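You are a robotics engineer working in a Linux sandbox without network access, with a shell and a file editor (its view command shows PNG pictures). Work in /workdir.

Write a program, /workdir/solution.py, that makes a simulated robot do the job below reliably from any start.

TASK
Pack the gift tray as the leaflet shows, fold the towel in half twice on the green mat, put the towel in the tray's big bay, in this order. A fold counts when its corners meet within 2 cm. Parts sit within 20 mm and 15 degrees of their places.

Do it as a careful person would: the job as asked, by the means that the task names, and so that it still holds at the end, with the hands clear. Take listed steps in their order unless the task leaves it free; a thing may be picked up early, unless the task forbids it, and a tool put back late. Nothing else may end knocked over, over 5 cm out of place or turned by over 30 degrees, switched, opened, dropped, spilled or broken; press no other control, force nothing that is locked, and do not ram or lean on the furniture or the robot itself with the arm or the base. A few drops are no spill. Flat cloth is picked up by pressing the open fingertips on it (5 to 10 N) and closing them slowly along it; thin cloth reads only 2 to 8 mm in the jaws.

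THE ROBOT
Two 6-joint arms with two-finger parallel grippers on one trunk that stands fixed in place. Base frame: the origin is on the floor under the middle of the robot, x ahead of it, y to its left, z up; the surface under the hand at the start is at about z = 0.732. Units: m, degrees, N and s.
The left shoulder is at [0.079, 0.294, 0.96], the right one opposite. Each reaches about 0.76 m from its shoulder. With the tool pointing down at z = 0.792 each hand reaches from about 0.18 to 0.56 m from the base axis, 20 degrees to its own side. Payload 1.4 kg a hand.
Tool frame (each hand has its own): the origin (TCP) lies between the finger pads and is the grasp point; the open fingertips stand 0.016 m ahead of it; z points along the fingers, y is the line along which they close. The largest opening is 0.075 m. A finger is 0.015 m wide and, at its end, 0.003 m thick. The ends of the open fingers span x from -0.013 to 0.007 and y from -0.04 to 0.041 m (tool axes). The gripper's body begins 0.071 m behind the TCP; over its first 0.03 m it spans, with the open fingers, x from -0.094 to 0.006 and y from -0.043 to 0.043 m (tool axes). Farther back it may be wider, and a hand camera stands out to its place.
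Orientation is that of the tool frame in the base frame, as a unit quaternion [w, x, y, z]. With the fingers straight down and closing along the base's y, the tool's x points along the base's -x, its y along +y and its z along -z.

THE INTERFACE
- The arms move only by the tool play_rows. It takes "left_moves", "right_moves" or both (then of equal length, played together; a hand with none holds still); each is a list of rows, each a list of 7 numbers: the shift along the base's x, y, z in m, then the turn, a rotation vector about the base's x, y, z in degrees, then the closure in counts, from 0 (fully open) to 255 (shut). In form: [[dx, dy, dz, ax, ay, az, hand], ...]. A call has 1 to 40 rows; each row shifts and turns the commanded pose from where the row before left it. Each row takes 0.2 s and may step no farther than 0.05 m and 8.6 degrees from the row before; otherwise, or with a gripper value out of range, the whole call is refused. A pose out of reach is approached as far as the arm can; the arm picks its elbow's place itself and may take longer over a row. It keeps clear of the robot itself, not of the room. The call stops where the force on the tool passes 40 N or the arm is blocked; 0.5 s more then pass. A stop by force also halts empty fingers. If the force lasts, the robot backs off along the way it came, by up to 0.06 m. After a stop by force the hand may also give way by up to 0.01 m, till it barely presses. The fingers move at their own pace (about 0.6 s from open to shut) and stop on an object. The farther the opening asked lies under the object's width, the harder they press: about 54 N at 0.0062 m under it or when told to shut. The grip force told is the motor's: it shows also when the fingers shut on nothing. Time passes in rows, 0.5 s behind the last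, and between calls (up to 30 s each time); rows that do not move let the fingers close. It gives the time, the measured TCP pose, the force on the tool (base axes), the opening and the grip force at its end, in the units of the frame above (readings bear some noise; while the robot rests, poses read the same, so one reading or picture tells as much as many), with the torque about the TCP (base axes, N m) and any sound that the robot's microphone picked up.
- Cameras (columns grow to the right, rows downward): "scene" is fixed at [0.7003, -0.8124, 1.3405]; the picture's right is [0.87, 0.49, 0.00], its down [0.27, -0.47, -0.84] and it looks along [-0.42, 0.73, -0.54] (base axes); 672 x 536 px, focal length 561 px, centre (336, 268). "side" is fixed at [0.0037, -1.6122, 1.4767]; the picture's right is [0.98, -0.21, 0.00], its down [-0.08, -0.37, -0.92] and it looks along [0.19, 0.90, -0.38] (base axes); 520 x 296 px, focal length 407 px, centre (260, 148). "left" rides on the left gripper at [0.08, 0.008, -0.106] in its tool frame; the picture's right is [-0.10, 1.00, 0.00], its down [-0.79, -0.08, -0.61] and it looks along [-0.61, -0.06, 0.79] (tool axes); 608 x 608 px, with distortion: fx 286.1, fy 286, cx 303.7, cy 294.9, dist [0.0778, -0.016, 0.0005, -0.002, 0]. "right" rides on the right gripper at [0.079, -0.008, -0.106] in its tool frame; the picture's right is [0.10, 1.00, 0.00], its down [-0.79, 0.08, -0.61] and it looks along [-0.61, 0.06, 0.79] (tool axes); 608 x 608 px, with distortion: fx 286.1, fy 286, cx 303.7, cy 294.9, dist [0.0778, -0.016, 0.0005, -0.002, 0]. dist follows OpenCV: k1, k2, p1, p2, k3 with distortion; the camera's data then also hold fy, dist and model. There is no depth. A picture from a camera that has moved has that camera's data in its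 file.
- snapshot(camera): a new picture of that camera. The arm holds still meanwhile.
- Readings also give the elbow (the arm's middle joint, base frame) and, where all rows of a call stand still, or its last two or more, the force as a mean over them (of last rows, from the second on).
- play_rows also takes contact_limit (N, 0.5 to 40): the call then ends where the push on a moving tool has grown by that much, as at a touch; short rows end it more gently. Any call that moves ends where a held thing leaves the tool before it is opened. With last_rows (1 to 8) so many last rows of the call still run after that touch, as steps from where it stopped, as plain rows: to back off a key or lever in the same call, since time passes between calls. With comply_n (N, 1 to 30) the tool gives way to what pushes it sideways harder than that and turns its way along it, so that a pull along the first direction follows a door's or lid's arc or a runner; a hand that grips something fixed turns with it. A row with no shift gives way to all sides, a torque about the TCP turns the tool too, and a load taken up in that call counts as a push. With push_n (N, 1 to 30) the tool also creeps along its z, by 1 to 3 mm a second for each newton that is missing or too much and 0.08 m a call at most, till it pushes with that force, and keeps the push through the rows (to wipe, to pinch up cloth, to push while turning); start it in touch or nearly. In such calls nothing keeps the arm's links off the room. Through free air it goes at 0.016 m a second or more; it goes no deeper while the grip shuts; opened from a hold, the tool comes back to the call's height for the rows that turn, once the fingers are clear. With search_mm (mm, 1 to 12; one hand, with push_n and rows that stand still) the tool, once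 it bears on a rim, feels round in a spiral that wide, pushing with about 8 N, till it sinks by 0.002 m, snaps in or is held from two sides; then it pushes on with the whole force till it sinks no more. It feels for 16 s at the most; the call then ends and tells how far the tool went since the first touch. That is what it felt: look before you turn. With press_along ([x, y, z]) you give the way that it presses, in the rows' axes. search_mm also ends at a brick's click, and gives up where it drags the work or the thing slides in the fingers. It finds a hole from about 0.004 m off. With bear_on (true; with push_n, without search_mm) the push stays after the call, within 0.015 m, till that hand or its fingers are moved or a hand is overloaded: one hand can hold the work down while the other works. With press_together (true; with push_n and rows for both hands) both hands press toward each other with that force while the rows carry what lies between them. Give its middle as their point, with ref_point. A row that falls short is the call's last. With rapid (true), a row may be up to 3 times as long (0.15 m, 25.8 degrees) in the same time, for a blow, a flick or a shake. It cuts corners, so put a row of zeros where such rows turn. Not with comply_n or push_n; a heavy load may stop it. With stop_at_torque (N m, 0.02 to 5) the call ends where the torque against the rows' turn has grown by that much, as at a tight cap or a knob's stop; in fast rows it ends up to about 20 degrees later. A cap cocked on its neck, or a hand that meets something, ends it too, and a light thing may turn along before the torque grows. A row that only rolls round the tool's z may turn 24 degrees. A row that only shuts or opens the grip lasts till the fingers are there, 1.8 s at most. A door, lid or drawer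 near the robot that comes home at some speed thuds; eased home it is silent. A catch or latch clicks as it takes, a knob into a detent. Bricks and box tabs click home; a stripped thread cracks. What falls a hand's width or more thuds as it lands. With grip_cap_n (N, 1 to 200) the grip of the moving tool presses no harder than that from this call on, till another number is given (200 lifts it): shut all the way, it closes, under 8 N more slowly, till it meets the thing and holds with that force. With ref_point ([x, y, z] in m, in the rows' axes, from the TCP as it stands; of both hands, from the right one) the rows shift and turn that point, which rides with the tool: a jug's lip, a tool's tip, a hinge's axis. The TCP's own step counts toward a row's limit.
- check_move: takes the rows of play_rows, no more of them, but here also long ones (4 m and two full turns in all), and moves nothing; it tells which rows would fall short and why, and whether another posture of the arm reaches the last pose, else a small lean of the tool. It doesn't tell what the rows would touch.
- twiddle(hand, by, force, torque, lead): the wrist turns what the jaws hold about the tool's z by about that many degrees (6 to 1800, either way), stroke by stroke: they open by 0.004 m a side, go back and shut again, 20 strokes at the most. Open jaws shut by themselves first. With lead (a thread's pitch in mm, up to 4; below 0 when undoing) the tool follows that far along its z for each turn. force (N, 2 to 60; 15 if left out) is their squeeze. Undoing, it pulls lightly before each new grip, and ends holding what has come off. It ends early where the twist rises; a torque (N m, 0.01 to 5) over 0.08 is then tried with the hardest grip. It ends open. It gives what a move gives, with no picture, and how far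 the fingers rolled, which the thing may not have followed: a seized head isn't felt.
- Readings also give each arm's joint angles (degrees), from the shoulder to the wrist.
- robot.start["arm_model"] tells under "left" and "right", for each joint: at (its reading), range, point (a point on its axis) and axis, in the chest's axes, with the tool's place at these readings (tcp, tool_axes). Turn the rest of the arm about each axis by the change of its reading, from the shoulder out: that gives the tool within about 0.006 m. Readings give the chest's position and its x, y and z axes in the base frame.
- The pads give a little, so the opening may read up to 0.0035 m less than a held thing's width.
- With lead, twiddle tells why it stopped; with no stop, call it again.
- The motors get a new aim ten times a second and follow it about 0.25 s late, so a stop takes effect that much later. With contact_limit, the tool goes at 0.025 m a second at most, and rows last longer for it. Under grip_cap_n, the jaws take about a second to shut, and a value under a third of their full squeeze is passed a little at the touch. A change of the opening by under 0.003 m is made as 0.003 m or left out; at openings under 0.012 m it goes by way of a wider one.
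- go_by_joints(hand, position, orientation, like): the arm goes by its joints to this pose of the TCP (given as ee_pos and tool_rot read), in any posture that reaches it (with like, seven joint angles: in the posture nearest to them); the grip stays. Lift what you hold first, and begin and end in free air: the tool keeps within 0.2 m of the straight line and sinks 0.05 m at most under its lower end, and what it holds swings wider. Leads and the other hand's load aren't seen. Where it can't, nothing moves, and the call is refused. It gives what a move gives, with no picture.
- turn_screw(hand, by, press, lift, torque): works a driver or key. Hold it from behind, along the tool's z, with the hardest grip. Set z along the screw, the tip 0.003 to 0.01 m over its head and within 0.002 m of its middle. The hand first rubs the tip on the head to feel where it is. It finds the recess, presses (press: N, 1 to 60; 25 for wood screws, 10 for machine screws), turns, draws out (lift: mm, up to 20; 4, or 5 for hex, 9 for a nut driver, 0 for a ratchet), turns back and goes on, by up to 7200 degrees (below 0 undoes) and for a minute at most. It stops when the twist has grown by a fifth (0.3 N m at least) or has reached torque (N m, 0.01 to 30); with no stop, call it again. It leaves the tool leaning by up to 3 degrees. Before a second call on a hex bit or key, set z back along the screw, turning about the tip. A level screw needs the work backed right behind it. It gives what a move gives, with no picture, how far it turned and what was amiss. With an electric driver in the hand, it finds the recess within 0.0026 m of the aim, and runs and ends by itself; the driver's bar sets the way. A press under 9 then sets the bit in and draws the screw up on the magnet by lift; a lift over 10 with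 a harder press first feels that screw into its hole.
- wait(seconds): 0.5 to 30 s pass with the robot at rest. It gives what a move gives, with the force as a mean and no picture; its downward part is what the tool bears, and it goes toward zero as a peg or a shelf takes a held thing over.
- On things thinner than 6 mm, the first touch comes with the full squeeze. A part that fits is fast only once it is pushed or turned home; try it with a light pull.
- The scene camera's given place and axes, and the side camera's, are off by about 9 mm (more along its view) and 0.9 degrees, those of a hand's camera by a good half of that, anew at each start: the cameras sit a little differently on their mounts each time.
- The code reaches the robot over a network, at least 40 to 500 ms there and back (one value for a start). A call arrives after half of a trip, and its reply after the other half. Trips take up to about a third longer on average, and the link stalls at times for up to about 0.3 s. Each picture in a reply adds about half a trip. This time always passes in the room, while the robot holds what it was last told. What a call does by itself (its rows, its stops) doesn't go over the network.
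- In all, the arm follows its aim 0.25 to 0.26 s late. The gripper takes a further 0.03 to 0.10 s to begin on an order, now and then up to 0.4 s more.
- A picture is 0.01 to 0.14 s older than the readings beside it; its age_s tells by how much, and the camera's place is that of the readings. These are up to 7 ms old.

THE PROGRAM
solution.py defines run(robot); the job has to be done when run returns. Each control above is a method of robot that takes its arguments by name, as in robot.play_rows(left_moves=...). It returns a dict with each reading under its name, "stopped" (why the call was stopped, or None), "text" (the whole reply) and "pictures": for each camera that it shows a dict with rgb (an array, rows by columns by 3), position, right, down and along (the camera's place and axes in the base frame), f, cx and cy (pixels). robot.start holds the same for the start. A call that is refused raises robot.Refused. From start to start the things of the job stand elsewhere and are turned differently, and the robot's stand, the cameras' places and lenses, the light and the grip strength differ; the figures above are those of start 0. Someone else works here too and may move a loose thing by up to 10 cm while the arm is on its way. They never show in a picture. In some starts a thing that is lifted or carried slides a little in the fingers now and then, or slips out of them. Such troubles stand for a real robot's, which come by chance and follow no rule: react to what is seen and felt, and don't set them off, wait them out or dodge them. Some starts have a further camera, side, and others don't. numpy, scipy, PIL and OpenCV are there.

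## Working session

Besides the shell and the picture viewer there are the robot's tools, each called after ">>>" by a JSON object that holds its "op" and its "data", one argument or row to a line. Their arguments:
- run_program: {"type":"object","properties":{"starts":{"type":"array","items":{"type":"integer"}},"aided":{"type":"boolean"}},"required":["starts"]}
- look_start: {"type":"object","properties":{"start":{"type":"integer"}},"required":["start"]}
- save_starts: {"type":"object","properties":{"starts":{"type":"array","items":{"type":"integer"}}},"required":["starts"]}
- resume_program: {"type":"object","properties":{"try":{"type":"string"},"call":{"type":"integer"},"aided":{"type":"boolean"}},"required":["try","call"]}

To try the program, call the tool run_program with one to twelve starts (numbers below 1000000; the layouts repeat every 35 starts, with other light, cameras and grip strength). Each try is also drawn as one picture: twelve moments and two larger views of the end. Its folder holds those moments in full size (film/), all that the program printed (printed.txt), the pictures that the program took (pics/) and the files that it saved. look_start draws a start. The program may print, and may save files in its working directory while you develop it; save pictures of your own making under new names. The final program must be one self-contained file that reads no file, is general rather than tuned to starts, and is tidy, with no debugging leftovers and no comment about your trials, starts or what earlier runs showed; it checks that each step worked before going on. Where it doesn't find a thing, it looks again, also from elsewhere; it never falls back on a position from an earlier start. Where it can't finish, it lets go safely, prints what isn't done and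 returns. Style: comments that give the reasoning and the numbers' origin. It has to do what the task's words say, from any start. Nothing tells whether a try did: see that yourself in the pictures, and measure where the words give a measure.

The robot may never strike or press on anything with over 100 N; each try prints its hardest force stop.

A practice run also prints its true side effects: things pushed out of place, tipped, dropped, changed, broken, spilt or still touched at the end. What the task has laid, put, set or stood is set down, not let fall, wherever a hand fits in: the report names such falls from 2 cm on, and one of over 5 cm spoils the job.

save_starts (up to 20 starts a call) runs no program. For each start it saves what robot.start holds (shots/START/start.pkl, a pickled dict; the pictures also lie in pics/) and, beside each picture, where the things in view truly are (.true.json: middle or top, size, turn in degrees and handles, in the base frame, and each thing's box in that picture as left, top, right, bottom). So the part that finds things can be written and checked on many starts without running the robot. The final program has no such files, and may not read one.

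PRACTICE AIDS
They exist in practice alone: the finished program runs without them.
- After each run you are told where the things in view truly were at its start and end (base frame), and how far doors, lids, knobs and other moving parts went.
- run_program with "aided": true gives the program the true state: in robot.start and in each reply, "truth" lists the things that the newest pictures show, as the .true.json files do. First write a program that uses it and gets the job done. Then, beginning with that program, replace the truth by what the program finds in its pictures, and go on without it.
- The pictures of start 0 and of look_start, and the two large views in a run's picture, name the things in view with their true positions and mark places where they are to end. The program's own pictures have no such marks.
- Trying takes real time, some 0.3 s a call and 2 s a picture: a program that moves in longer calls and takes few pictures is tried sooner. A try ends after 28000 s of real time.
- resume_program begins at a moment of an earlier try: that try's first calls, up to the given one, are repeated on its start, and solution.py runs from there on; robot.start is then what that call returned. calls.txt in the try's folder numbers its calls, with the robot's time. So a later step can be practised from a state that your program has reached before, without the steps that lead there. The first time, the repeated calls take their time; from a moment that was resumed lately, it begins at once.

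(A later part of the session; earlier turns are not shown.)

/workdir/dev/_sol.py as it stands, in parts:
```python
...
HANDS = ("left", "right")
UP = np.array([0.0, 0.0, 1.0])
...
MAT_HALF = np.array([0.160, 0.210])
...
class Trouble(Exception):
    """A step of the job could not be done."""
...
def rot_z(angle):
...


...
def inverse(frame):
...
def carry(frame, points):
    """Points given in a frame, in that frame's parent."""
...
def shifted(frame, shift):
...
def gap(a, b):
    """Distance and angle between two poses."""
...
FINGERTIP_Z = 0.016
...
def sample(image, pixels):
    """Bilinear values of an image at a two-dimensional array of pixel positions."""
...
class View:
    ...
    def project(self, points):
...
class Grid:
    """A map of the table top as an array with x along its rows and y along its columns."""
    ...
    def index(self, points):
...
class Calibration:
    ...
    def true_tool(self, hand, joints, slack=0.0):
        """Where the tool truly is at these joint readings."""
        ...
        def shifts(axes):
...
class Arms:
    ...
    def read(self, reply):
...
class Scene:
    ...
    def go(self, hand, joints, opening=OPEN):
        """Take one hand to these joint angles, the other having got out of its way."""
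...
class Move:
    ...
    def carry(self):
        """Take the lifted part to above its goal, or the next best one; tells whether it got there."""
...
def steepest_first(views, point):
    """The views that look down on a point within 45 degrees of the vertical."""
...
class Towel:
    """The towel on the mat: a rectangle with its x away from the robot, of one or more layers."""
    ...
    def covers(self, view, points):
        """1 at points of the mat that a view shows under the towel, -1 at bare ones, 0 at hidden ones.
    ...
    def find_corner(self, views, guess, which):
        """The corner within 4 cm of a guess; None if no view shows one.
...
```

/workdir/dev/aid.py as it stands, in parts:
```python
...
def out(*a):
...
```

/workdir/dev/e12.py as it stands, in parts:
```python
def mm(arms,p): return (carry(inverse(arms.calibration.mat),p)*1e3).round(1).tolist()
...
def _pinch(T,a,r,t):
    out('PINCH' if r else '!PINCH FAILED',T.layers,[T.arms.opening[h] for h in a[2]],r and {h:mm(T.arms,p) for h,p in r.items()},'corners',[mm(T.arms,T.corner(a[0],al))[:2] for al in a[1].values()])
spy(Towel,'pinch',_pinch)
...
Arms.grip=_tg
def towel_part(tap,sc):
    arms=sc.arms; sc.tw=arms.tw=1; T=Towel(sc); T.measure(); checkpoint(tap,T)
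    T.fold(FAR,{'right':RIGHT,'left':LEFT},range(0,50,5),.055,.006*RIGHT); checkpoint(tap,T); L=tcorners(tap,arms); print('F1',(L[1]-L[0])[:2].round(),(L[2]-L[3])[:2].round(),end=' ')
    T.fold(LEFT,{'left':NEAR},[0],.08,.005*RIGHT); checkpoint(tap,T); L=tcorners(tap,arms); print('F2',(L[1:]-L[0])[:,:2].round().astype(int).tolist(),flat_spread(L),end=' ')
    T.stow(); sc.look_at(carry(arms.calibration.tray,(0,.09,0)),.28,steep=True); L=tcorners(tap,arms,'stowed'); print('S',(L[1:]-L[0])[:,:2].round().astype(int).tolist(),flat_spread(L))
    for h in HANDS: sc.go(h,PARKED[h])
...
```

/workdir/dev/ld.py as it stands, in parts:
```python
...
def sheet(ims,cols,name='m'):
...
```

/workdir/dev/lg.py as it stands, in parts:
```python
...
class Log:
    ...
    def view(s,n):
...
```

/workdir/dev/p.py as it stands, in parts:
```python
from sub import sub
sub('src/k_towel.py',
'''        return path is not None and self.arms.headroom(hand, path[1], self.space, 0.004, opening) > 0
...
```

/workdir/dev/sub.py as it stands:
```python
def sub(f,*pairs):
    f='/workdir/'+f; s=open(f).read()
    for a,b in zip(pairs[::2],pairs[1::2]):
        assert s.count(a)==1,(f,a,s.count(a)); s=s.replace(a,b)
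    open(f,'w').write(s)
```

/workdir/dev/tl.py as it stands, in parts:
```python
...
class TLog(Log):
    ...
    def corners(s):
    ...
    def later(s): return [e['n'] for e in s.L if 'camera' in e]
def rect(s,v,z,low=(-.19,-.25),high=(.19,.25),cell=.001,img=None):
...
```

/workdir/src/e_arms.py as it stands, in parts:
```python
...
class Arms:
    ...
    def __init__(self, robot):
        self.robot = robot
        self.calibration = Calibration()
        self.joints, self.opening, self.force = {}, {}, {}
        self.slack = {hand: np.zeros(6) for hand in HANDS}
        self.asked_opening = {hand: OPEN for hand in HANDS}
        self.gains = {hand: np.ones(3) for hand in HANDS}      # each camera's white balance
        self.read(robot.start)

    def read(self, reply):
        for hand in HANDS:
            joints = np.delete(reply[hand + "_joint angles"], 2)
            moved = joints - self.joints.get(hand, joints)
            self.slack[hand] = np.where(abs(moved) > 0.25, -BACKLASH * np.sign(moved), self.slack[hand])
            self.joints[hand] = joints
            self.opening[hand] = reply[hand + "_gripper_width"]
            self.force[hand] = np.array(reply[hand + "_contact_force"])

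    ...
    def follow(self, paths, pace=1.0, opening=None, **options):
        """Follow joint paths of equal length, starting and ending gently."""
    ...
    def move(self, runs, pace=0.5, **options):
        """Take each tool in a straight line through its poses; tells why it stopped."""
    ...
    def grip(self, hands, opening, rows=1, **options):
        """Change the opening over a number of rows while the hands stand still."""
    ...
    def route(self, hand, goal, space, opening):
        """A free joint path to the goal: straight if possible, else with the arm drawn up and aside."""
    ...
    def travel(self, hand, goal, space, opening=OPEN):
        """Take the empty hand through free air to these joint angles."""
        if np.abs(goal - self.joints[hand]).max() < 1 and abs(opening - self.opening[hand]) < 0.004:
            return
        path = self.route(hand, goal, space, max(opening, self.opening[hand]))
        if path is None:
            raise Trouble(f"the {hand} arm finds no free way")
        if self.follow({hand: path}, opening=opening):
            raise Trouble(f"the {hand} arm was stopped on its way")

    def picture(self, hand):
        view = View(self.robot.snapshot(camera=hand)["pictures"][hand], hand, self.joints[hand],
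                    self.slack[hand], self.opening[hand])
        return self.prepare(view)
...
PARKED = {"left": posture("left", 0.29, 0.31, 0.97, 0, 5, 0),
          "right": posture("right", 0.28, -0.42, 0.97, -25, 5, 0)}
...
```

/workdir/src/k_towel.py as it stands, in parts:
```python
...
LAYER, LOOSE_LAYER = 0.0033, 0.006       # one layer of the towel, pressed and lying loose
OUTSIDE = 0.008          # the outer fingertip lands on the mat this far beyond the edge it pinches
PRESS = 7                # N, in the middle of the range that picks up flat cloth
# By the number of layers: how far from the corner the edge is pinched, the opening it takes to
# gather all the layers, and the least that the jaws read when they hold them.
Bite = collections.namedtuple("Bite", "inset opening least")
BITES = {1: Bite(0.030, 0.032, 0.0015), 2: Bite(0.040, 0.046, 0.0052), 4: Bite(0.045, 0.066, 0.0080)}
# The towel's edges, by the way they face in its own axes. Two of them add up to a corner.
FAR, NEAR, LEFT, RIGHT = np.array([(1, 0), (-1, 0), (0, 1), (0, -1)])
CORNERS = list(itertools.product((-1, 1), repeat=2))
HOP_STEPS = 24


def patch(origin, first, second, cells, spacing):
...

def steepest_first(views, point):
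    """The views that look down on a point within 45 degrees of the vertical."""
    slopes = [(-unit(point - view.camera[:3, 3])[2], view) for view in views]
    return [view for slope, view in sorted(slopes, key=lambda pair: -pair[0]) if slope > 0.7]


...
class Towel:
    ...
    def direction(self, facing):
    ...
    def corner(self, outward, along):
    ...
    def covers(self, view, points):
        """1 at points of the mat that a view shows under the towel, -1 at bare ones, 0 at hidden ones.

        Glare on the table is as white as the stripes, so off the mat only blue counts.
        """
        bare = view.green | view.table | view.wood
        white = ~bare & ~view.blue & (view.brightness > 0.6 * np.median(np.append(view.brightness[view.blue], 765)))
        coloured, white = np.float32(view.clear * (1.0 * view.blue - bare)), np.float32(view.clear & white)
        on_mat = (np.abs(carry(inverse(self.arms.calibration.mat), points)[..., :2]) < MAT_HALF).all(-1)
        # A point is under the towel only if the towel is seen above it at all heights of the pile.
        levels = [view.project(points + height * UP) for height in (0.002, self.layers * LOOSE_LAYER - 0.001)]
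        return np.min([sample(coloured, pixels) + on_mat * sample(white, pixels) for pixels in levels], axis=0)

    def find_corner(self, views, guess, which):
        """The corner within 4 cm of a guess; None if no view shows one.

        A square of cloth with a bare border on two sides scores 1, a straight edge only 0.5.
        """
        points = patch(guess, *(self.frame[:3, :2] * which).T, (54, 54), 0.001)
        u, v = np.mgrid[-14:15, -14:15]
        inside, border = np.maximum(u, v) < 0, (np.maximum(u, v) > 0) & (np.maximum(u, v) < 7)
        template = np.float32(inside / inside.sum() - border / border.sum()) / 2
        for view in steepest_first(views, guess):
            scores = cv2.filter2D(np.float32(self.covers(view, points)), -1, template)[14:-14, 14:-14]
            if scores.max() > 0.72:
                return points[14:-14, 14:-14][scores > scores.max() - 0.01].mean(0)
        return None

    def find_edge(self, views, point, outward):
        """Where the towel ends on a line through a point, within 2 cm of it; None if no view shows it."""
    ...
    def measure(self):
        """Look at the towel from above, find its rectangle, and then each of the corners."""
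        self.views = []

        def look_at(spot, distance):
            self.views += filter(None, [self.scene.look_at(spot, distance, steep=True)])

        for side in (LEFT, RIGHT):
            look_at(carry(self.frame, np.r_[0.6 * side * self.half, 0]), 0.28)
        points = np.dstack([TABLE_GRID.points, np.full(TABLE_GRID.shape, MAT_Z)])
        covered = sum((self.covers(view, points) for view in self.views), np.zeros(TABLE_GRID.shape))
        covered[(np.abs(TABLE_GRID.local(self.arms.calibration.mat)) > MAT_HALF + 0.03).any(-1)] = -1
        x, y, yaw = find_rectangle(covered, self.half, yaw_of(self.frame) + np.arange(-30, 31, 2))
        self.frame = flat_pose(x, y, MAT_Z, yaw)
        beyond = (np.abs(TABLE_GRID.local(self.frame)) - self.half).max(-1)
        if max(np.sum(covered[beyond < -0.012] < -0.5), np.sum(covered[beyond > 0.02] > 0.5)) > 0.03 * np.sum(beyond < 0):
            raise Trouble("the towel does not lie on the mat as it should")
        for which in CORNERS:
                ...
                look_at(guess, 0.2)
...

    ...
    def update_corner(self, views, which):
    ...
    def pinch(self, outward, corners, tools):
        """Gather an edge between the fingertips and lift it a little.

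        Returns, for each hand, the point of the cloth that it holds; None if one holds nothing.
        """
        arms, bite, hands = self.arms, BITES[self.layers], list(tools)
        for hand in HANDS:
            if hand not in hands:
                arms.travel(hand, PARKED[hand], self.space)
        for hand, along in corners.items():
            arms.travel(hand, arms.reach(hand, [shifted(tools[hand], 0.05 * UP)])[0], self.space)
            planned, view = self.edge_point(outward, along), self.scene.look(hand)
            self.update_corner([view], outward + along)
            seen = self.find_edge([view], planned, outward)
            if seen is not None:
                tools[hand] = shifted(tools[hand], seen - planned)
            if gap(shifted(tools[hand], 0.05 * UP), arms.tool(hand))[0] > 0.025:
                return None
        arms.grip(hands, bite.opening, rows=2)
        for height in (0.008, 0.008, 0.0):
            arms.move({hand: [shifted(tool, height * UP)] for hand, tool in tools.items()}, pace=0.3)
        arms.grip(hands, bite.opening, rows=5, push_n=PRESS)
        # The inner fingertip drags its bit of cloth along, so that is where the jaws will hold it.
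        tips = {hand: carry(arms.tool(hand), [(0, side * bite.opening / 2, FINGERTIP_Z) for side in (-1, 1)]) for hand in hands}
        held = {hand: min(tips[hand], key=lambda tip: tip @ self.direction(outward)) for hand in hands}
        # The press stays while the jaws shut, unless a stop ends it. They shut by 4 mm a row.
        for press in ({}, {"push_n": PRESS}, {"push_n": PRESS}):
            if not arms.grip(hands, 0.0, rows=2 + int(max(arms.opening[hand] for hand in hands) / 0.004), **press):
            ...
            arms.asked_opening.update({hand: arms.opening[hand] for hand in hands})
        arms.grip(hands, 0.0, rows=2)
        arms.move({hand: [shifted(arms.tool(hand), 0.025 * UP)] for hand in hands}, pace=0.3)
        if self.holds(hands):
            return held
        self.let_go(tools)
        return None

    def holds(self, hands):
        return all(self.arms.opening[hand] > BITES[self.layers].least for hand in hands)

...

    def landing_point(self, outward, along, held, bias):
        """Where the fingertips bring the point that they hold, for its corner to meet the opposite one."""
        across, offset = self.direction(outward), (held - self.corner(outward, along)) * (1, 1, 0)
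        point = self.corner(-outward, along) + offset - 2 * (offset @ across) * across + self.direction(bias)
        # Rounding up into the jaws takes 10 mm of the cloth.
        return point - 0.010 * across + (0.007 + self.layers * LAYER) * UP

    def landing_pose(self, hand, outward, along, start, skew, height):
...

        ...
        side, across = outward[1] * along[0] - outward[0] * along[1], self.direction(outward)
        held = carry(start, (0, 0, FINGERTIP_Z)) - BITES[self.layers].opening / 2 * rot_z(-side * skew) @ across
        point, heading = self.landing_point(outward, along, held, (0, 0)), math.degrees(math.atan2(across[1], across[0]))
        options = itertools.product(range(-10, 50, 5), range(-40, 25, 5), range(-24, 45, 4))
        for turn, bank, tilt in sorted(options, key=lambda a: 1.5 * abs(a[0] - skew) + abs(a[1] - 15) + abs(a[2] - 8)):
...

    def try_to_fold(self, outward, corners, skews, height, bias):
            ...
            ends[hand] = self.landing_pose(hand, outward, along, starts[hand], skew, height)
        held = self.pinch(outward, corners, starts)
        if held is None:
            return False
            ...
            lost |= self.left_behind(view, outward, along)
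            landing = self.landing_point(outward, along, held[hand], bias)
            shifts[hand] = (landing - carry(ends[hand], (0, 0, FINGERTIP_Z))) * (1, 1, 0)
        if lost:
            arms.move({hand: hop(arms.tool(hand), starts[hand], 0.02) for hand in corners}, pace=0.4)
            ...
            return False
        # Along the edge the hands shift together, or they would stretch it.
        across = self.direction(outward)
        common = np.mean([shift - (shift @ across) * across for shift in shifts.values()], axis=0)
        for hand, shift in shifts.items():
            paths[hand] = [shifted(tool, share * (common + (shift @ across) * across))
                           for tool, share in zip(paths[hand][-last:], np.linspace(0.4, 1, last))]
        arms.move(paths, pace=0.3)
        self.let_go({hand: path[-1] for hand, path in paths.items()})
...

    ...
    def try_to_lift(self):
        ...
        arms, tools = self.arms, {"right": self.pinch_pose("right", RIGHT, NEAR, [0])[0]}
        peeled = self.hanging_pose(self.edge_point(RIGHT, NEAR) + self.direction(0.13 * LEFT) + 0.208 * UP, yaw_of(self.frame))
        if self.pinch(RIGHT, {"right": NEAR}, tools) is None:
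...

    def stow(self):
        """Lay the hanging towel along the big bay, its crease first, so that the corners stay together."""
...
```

View /workdir/pics/m.png

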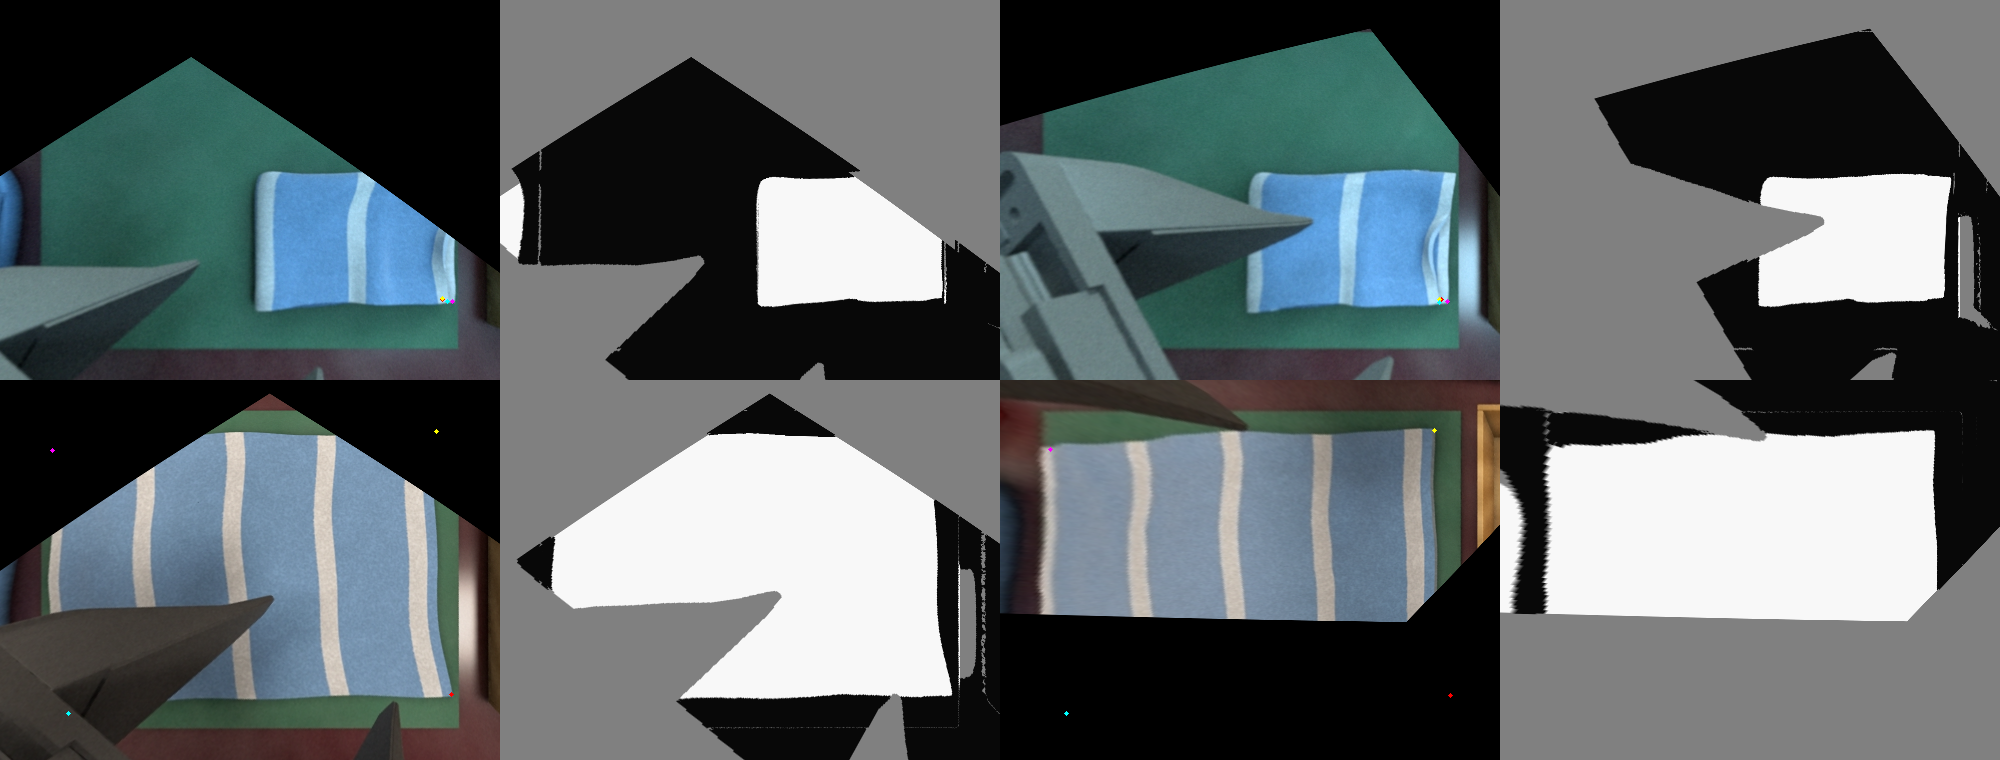

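```bash
cd /workdir; grep -h 'MEASURED' runs/026_start{0,2,5,18,21,23}/out.txt; cd dev;  python3 - <<'E'
from tl import *
ims=[]
for run in ('026_start5','026_start23'):
  s=TLog(run); T=Towel(s.sc); T.layers=1; M=s.arms.calibration.mat
  for n in s.later()[:6]:
    v=s.view(n); c=carry(M,(.119,.196,0))
    if not steepest_first([v],c): continue
    f=T.find_corner([v],c,(1,1)); print(run,n,v.hand,None if f is None else carry(inverse(M),f))
    g=Grid((.05,.12),(.19,.26),.0004); P=carry(M,np.dstack([g.points,np.zeros(g.shape)]))
    ims.append(rect(s,v,.734,(.05,.12),(.19,.26),.0004)); ims.append(np.uint8(np.dstack([T.covers(v,P)*120+128]*3))[::-1,::-1])
sheet(ims,4)
E
```

```text
MEASURED 1 [0. 4.] 2.1 [[-126.0, -202.7], [-143.5, 180.9], [138.0, -186.1], [120.6, 196.6]]
MEASURED 1 [2. 1.] 2.0 [[-126.1, -202.2], [-143.4, 180.4], [138.0, -186.0], [120.2, 196.1]]
MEASURED 2 [-63.  -5.] 4.0 [[-112.8, -202.6], [-137.2, 178.7], [17.5, -188.5], [-14.6, 196.2]]
MEASURED 4 [-58. -95.] 2.0 [[-113.7, -187.2], [-126.1, -2.6], [5.8, -186.6], [1.7, 3.8]]
MEASURED 1 [3. 2.] 2.0 [[-126.2, -202.4], [-143.4, 180.7], [138.4, -185.8], [122.6, 184.4]]
MEASURED 2 [-52.  -4.] 7.9 [[-88.6, -202.5], [-137.0, 175.4], [36.9, -175.5], [-11.0, 196.3]]
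MEASURED 4 [-42. -94.] 5.9 [[-93.5, -195.0], [-117.0, -6.5], [29.1, -185.4], [8.2, 2.9]]
MEASURED 1 [3. 2.] 1.9 [[-127.0, -202.3], [-143.6, 181.1], [138.1, -186.3], [120.7, 196.8]]
MEASURED 2 [-52.  -7.] 1.9 [[-111.7, -201.3], [-120.6, 179.6], [18.4, -188.9], [10.2, 187.1]]
MEASURED 4 [ -53. -103.] 1.9 [[-117.2, -193.9], [-121.7, -9.4], [12.0, -198.7], [8.0, -14.7]]
MEASURED 1 [2. 2.] 2.0 [[-126.5, -201.9], [-144.0, 181.3], [140.1, -185.5], [126.6, 197.3]]
MEASURED 2 [-53.  -3.] 3.9 [[-105.9, -199.1], [-123.7, 179.1], [23.9, -184.7], [0.5, 194.6]]
MEASURED 1 [-1.  6.] 2.0 [[-126.4, -202.1], [-143.3, 181.0], [139.2, -185.3], [124.5, 178.4]]
MEASURED 2 [-60.   1.] 1.9 [[-110.7, -200.2], [-128.6, 181.9], [18.8, -184.9], [-0.5, 194.2]]
MEASURED 4 [-55. -99.] 2.0 [[-106.9, -200.0], [-120.3, -7.1], [13.2, -195.2], [6.1, -4.9]]
026_start5 36 left [0.123  0.1845 0.    ]
026_start5 45 left [0.121  0.1955 0.    ]
026_start23 40 left [ 0.125  0.178 -0.   ]
```

View /workdir/pics/m.png

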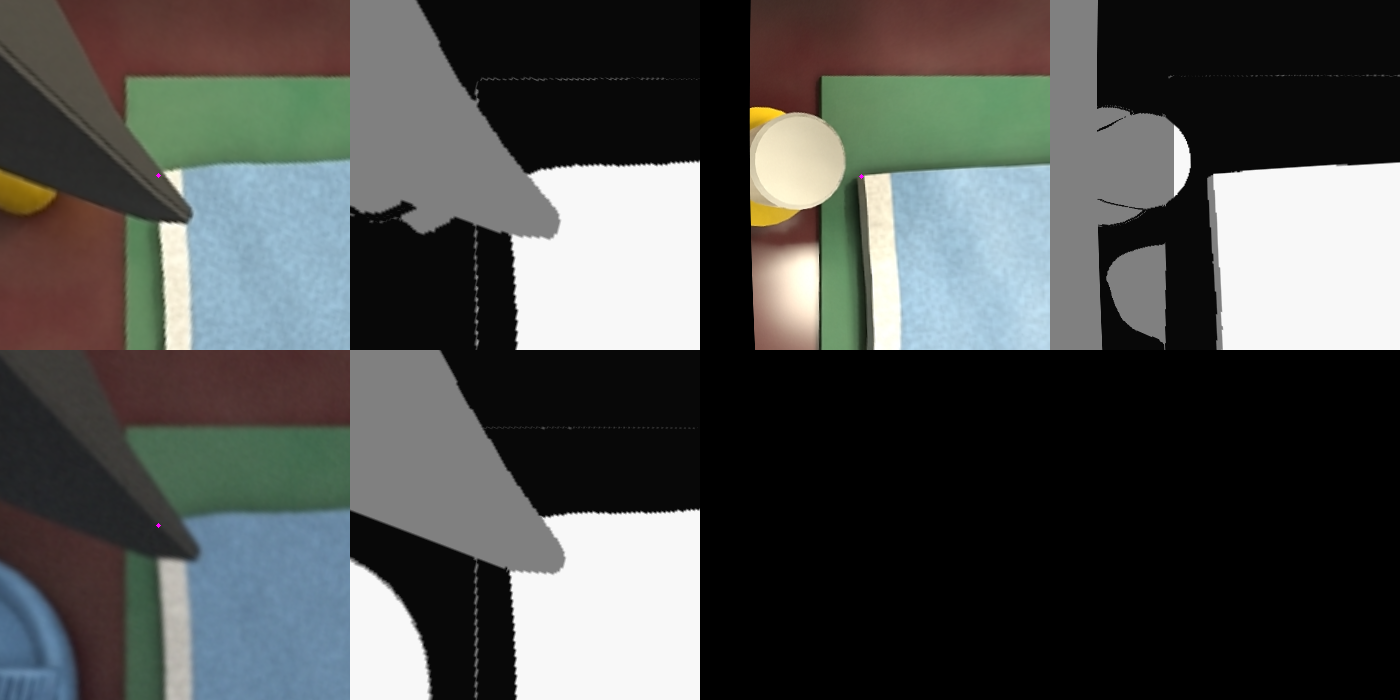

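```bash
cd /workdir/dev; python3 - <<'E'
from sub import sub
sub('src/e_arms.py',
"self.joints, self.opening, self.force = {}, {}, {}","self.joints, self.opening, self.squeeze, self.force = {}, {}, {}, {}",
'''            self.force[hand] = np.array''','''            self.squeeze[hand] = reply[hand + "_grasp_force"]
            self.force[hand] = np.array''',
'''        if np.abs(goal - self.joints[hand]).max() < 1 and abs(opening - self.opening[hand]) < 0.004:
            return
        path = self.route(hand, goal, space, max(opening, self.opening[hand]))
        if path is None:
            raise Trouble(f"the {hand} arm finds no free way")
        if self.follow({hand: path}, opening=opening):
            raise Trouble(f"the {hand} arm was stopped on its way")
''','''        if np.abs(goal - self.joints[hand]).max() < 1 and abs(opening - self.opening[hand]) < 0.004:
            return
        for _ in range(2):
            path = self.route(hand, goal, space, max(opening, self.opening[hand]))
            if path is None:
                raise Trouble(f"the {hand} arm finds no free way")
            stopped = self.follow({hand: path}, opening=opening)
            if not stopped and gap(self.tool(hand), self.calibration.true_tool(hand, goal))[0] < 0.02:
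                return
        raise Trouble(f"the {hand} arm was stopped on its way")
''')
sub('src/k_towel.py',
'''        A square of cloth with a bare border on two sides scores 1, a straight edge only 0.5.''',
'''        A square of cloth with a bare border on two sides scores 1, a straight edge only 0.75.''',
'''        template = np.float32(inside / inside.sum() - border / border.sum()) / 2
        for view in steepest_first(views, guess):
            scores = cv2.filter2D(np.float32(self.covers(view, points)), -1, template)[14:-14, 14:-14]
            if scores.max() > 0.72:
                return points[14:-14, 14:-14][scores > scores.max() - 0.01].mean(0)
''','''        for view in steepest_first(views, guess):
            covered = self.covers(view, points)
            scores = sum(cv2.filter2D(np.float32(sign * covered > 0.5), -1, part / part.sum() / 2)
                         for sign, part in ((1, inside), (-1, border)))[14:-14, 14:-14]
            if scores.max() > 0.86:
                return points[14:-14, 14:-14][scores > scores.max() - 0.005].mean(0)
''',
"> MAT_HALF + 0.03).any(-1)] = -1","> MAT_HALF + 0.005).any(-1)] = -0.5",
'''PRESS = 7                # N, in the middle of the range that picks up flat cloth
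''','''PRESS = {"push_n": 7, "press_along": [0, 0, -1]}      # in the middle of the range that picks up flat cloth
''',
'''BITES = {1: Bite(0.030, 0.032, 0.0015), 2: Bite(0.040, 0.046, 0.0052), 4: Bite(0.045, 0.066, 0.0080)}
''','''BITES = {1: Bite(0.030, 0.032, 0.0015, 0.007), 2: Bite(0.040, 0.046, 0.0052, 0.024), 4: Bite(0.045, 0.066, 0.0080, 0.050)}
''',
'''# gather all the layers, and the least that the jaws read when they hold them.
Bite = collections.namedtuple("Bite", "inset opening least")''','''# gather all the layers, the least that the jaws read when they hold them, and how far beyond the
# fingertips the edge comes to lie when they let go.
Bite = collections.namedtuple("Bite", "inset opening least flap")''',
'''        Returns, for each hand, the point of the cloth that it holds; None if one holds nothing.''',
'''        Returns how far from its corner each hand holds it; None if one holds nothing.''',
'''        for hand in HANDS:
            if hand not in hands:
                arms.travel(hand, PARKED[hand], self.space)
''','''        for hand in HANDS:
            if hand != hands[0]:
                arms.travel(hand, PARKED[hand], self.space)
''',
'''            self.update_corner([view], outward + along)
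            seen = self.find_edge([view], planned, outward)
            if seen is not None:
                tools[hand] = shifted(tools[hand], seen - planned)
            if gap(shifted(tools[hand], 0.05 * UP), arms.tool(hand))[0] > 0.025:
                return None
''','''            seen = self.find_edge([view], planned, outward)
            if seen is not None and np.linalg.norm(seen - planned) > 0.012:
                return None
''',
'''        arms.grip(hands, bite.opening, rows=5, push_n=PRESS)
        # The inner fingertip drags its bit of cloth along, so that is where the jaws will hold it.
        tips = {hand: carry(arms.tool(hand), [(0, side * bite.opening / 2, FINGERTIP_Z) for side in (-1, 1)]) for hand in hands}
        held = {hand: min(tips[hand], key=lambda tip: tip @ self.direction(outward)) for hand in hands}
''','''        arms.grip(hands, bite.opening, rows=5, **PRESS)
        insets = {hand: (self.corner(outward, along) - fingertips(arms.tool(hand))) @ self.direction(along)
                  for hand, along in corners.items()}
''',
'''for press in ({}, {"push_n": PRESS}, {"push_n": PRESS}):''','''for press in ({}, PRESS):''',
'''        arms.grip(hands, 0.0, rows=2)
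        arms.move({hand: [shifted(arms.tool(hand), 0.025 * UP)] for hand in hands}, pace=0.3)
        if self.holds(hands):
            return held
''','''        arms.grip(hands, 0.0, rows=2)
        for _ in range(2):      # the first stroke may do no more than take back the press
            arms.move({hand: [shifted(arms.tool(hand), (tools[hand][2, 3] + 0.02 - arms.tool(hand)[2, 3]) * UP)]
                       for hand in hands}, pace=0.3)
        if self.holds(hands):
            return insets
''',
'''        return all(self.arms.opening[hand] > BITES[self.layers].least for hand in hands)''',
'''        return all(self.arms.opening[hand] > BITES[self.layers].least and self.arms.squeeze[hand] > 15 for hand in hands)''',
'''    def landing_point(self, outward, along, held, bias):
        """Where the fingertips bring the point that they hold, for its corner to meet the opposite one."""
        across, offset = self.direction(outward), (held - self.corner(outward, along)) * (1, 1, 0)
        point = self.corner(-outward, along) + offset - 2 * (offset @ across) * across + self.direction(bias)
        # Rounding up into the jaws takes 10 mm of the cloth.
        return point - 0.010 * across + (0.007 + self.layers * LAYER) * UP
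''','''    def landing_point(self, outward, along, inset):
        """Where the fingertips have to go for the corner they hold to meet the opposite one."""
        offset = self.direction(BITES[self.layers].flap * outward - inset * along)
        return self.corner(-outward, along) + offset + (0.007 + self.layers * LAYER) * UP
''',
'''        held = carry(start, (0, 0, FINGERTIP_Z)) - BITES[self.layers].opening / 2 * rot_z(-side * skew) @ across
        point, heading = self.landing_point(outward, along, held, (0, 0)), math.degrees(math.atan2(across[1], across[0]))
''','''        point = self.landing_point(outward, along, BITES[self.layers].inset)
        heading = math.degrees(math.atan2(across[1], across[0]))
''',
'''        held = self.pinch(outward, corners, starts)
        if held is None:''','''        insets = self.pinch(outward, corners, starts)
        if insets is None:''',
'''            landing = self.landing_point(outward, along, held[hand], bias)
            shifts[hand] = (landing - carry(ends[hand], (0, 0, FINGERTIP_Z))) * (1, 1, 0)
''','''            landing = self.landing_point(outward, along, insets[hand]) + self.direction(bias[hand])
            shifts[hand] = (landing - fingertips(ends[hand])) * (1, 1, 0)
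''',
'''        # Along the edge the hands shift together, or they would stretch it.
        across = self.direction(outward)
        common = np.mean([shift - (shift @ across) * across for shift in shifts.values()], axis=0)
        for hand, shift in shifts.items():
            paths[hand] = [shifted(tool, share * (common + (shift @ across) * across))
                           for tool, share in zip(paths[hand][-last:], np.linspace(0.4, 1, last))]
''','''        for hand, shift in shifts.items():
            paths[hand] = [shifted(tool, share * shift) for tool, share in zip(paths[hand][-last:], np.linspace(0.4, 1, last))]
''',
'''def steepest_first(''','''def fingertips(tool):
    return carry(tool, (0, 0, FINGERTIP_Z))


def steepest_first(''',
"self.direction(0.13 * LEFT)","self.direction(PEEL * LEFT)","HOP_STEPS = 24\n","HOP_STEPS = 24\nPEEL = 0.13\n")
sub('dev/e12.py',"r and {h:mm(T.arms,p) for h,p in r.items()}","r and {h:round(p*1e3,1) for h,p in r.items()}",
".055,.006*RIGHT)",".055,{'right':.012*RIGHT,'left':.003*RIGHT})",".08,.005*RIGHT)",".08,{'left':.001*RIGHT})",
"    T.stow();","    globals()['PEEL']=variant((0.,.05,.09)); T.stow();",
"def towel_part(","def variant(options):\n    import os,random; v=random.Random(os.urandom(8)).choice(options); out('VARIANT',v); print('V',v,end=' '); return v\ndef towel_part(")
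E
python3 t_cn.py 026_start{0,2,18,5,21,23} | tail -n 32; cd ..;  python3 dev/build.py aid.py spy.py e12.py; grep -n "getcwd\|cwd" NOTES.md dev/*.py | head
```

```text
026_start5 43 1 (-1, 1) ang 78 None [[-0.0, 0.0]]
026_start5 45 1 (1, -1) ang 73 None [[0.0, -0.0]]
026_start5 74 2 (-1, -1) ang 24 None [[-0.0, -0.0], [-3.0, -1.0]]
026_start21 39 1 (-1, 1) ang 45 None [[-0.0, 0.0]]
026_start21 46 1 (1, 1) ang 68 None [[0.0, 0.0]]
026_start21 49 1 (1, -1) ang 68 None [[0.0, -0.0]]
026_start21 49 1 (1, 1) ang 45 None [[0.0, 0.0]]
026_start21 51 1 (1, -1) ang 48 None [[0.0, -0.0]]
026_start21 53 1 (-1, -1) ang 79 None [[-0.0, -0.0]]
026_start21 53 1 (1, -1) ang 78 None [[0.0, -0.0]]
026_start21 53 1 (1, 1) ang 45 None [[0.0, 0.0]]
026_start23 38 1 (1, 1) ang 51 None [[0.0, 0.0]]
026_start23 46 1 (1, 1) ang 70 None [[0.0, 0.0]]
026_start23 48 1 (1, -1) ang 48 None [[0.0, -0.0]]
026_start23 50 1 (-1, -1) ang 79 None [[-0.0, -0.0]]
026_start23 50 1 (1, -1) ang 78 None [[0.0, -0.0]]
026_start23 78 2 (-1, -1) ang 24 [ 2.9 -6.7] [[-4.0, -0.0], [-0.0, -8.0]]
026_start23 91 2 (-1, -1) ang 33 [-2.3 -4. ] [[-4.0, -0.0], [-0.0, -9.0]]
026_start23 103 4 (-1, -1) ang 17 [-10.5  -1. ] [[-6.0, -13.0], [-0.0, -20.0], [-11.0, -0.0], [-7.0, -17.0]]
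026_start23 106 4 (-1, -1) ang 10 [-13.6   0.8] [[-6.0, -13.0], [-0.0, -20.0], [-11.0, -0.0], [-7.0, -17.0]]
1 0 20 8 1 [1.2 0.1] [0.4 0.7]
1 20 35 31 0 [1.2 0.1] [0.8 0.9]
1 35 50 10 7 [ 1.3 -0.3] [1.3 1. ]
1 50 90 0 16  
2 0 20 13 0 [ 0.1 -0.1] [0.7 1.1]
2 20 35 6 1 [ 1. -3.] [1.6 2. ]
2 35 50 3 0 [ 0.2 -1.2] [0.5 0.8]
2 50 90 0 0  
4 0 20 9 0 [-3.4 -1.6] [4.8 1.8]
4 20 35 3 0 [-0.3 -5.7] [1.7 3.2]
4 35 50 0 0  
4 50 90 0 0  
```

```bash
cd /workdir/dev; python3 - <<'E'
from sub import sub
s=open('/workdir/src/k_towel.py').read()
a=s.index("        bare = view.green | view.table | view.wood\n"); b=s.index("    def find_corner")
s=s[:a]+'''        on_mat = (np.abs(carry(inverse(self.arms.calibration.mat), points)[..., :2]) < MAT_HALF - 0.002).all(-1)
        cloth, blue = (np.float32(view.clear * (2.0 * mask - 1)) for mask in (~(view.green | view.table | view.wood), view.blue))
        # A point is under the towel only if the towel is seen above it at all heights of the pile.
        levels = [view.project(points + height * UP) for height in (0.001, self.layers * LOOSE_LAYER - 0.001)]
        return np.min([np.where(on_mat, sample(cloth, pixels), sample(blue, pixels)) for pixels in levels], axis=0)

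'''+s[b:]
open('/workdir/src/k_towel.py','w').write(s)
E
python3 t_cn.py 026_start{0,2,18,5,21,23} 025_start{0,2,3} | grep -v 'ang [4-8][5-9] None\|ang [5-8]. None'; cd ..;  python3 dev/build.py aid.py spy.py e12.py
```

```text
026_start0 70 1 (1, 1) ang 9 None [[0.0, 0.0]]
026_start0 73 1 (1, -1) ang 28 [4.8 2.7] [[0.0, -0.0]]
026_start2 98 4 (-1, -1) ang 28 [-1.7 -6.5] [[-2.0, -0.0], [-10.0, -0.0], [-0.0, -8.0], [-4.0, -7.0]]
026_start18 98 4 (-1, -1) ang 30 [ 2.1 -9.2] [[-1.0, -2.0], [-8.0, -4.0], [-10.0, -0.0], [-0.0, -10.0]]
026_start18 100 4 (-1, -1) ang 16 [ 0.8 -4.8] [[-1.0, -2.0], [-8.0, -4.0], [-10.0, -0.0], [-0.0, -10.0]]
026_start5 74 2 (-1, -1) ang 24 None [[-0.0, -0.0], [-3.0, -1.0]]
026_start23 78 2 (-1, -1) ang 24 [ 3.4 -6.7] [[-4.0, -0.0], [-0.0, -8.0]]
026_start23 91 2 (-1, -1) ang 33 [-2.3 -4. ] [[-4.0, -0.0], [-0.0, -9.0]]
026_start23 103 4 (-1, -1) ang 17 [-10.5  -1. ] [[-6.0, -13.0], [-0.0, -20.0], [-11.0, -0.0], [-7.0, -17.0]]
026_start23 106 4 (-1, -1) ang 10 [-13.6   0.8] [[-6.0, -13.0], [-0.0, -20.0], [-11.0, -0.0], [-7.0, -17.0]]
025_start0 103 2 (-1, -1) ang 38 [-1.4 -4.6] [[-7.0, -0.0], [-0.0, -8.0]]
025_start0 111 4 (-1, -1) ang 30 [  1.6 -19.9] [[-6.0, -16.0], [-0.0, -22.0], [-14.0, -0.0], [-0.0, -21.0]]
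025_start0 113 4 (-1, -1) ang 17 [-13.1  -1.3] [[-6.0, -16.0], [-0.0, -22.0], [-14.0, -0.0], [-0.0, -21.0]]
025_start2 86 2 (-1, 1) ang 21 [ 2.  -6.7] [[-0.0, -7.0], [-8.0, 0.0]]
025_start2 92 2 (-1, 1) ang 16 [-0.4 -6.6] [[-0.0, -7.0], [-8.0, 0.0]]
025_start2 112 4 (-1, -1) ang 16 [-0.8 -4.4] [[-0.0, -7.0], [-2.0, -6.0], [-3.0, -0.0], [-11.0, -16.0]]
1 0 20 13 1 [1.  0.1] [0.5 0.9]
1 20 35 56 0 [1.1 0.1] [0.7 0.9]
1 35 50 11 9 [ 1.3 -0.4] [1.2 1.1]
1 50 90 0 22  
2 0 20 19 0 [ 0.  -0.5] [0.7 1.8]
2 20 35 10 1 [ 0.7 -3.2] [1.6 2.2]
2 35 50 5 0 [-0.3 -1.1] [0.9 2.4]
2 50 90 0 0  
4 0 20 13 0 [-3.7 -2. ] [4.9 1.7]
4 20 35 4 0 [ 0.1 -8.3] [1.8 8. ]
4 35 50 0 0  
4 50 90 0 0  
```

```bash
cd /workdir/dev; python3 - <<'E'
from tl import *
ims=[]
for run in ('026_start5','026_start23','026_start18','026_start2'):
    s=TLog(run)
    for n in s.later():
        v=s.view(n); c=s.corners()
        if c is None or not (c[3,2]>.78 and c[0,2]<.75): continue
        print(run,n); im=v.rgb.copy()
        for k,u in enumerate(v.project(c)): cv2.circle(im,tuple(int(x) for x in np.clip(u,-99,999)),3,[(255,0,0),(255,255,0),(255,0,255),(0,255,255)][k],-1)
        ims.append(im[:330,100:500])
sheet(ims,4)
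E
```

```text
026_start5 87
026_start23 91
026_start18 89
026_start2 89
```

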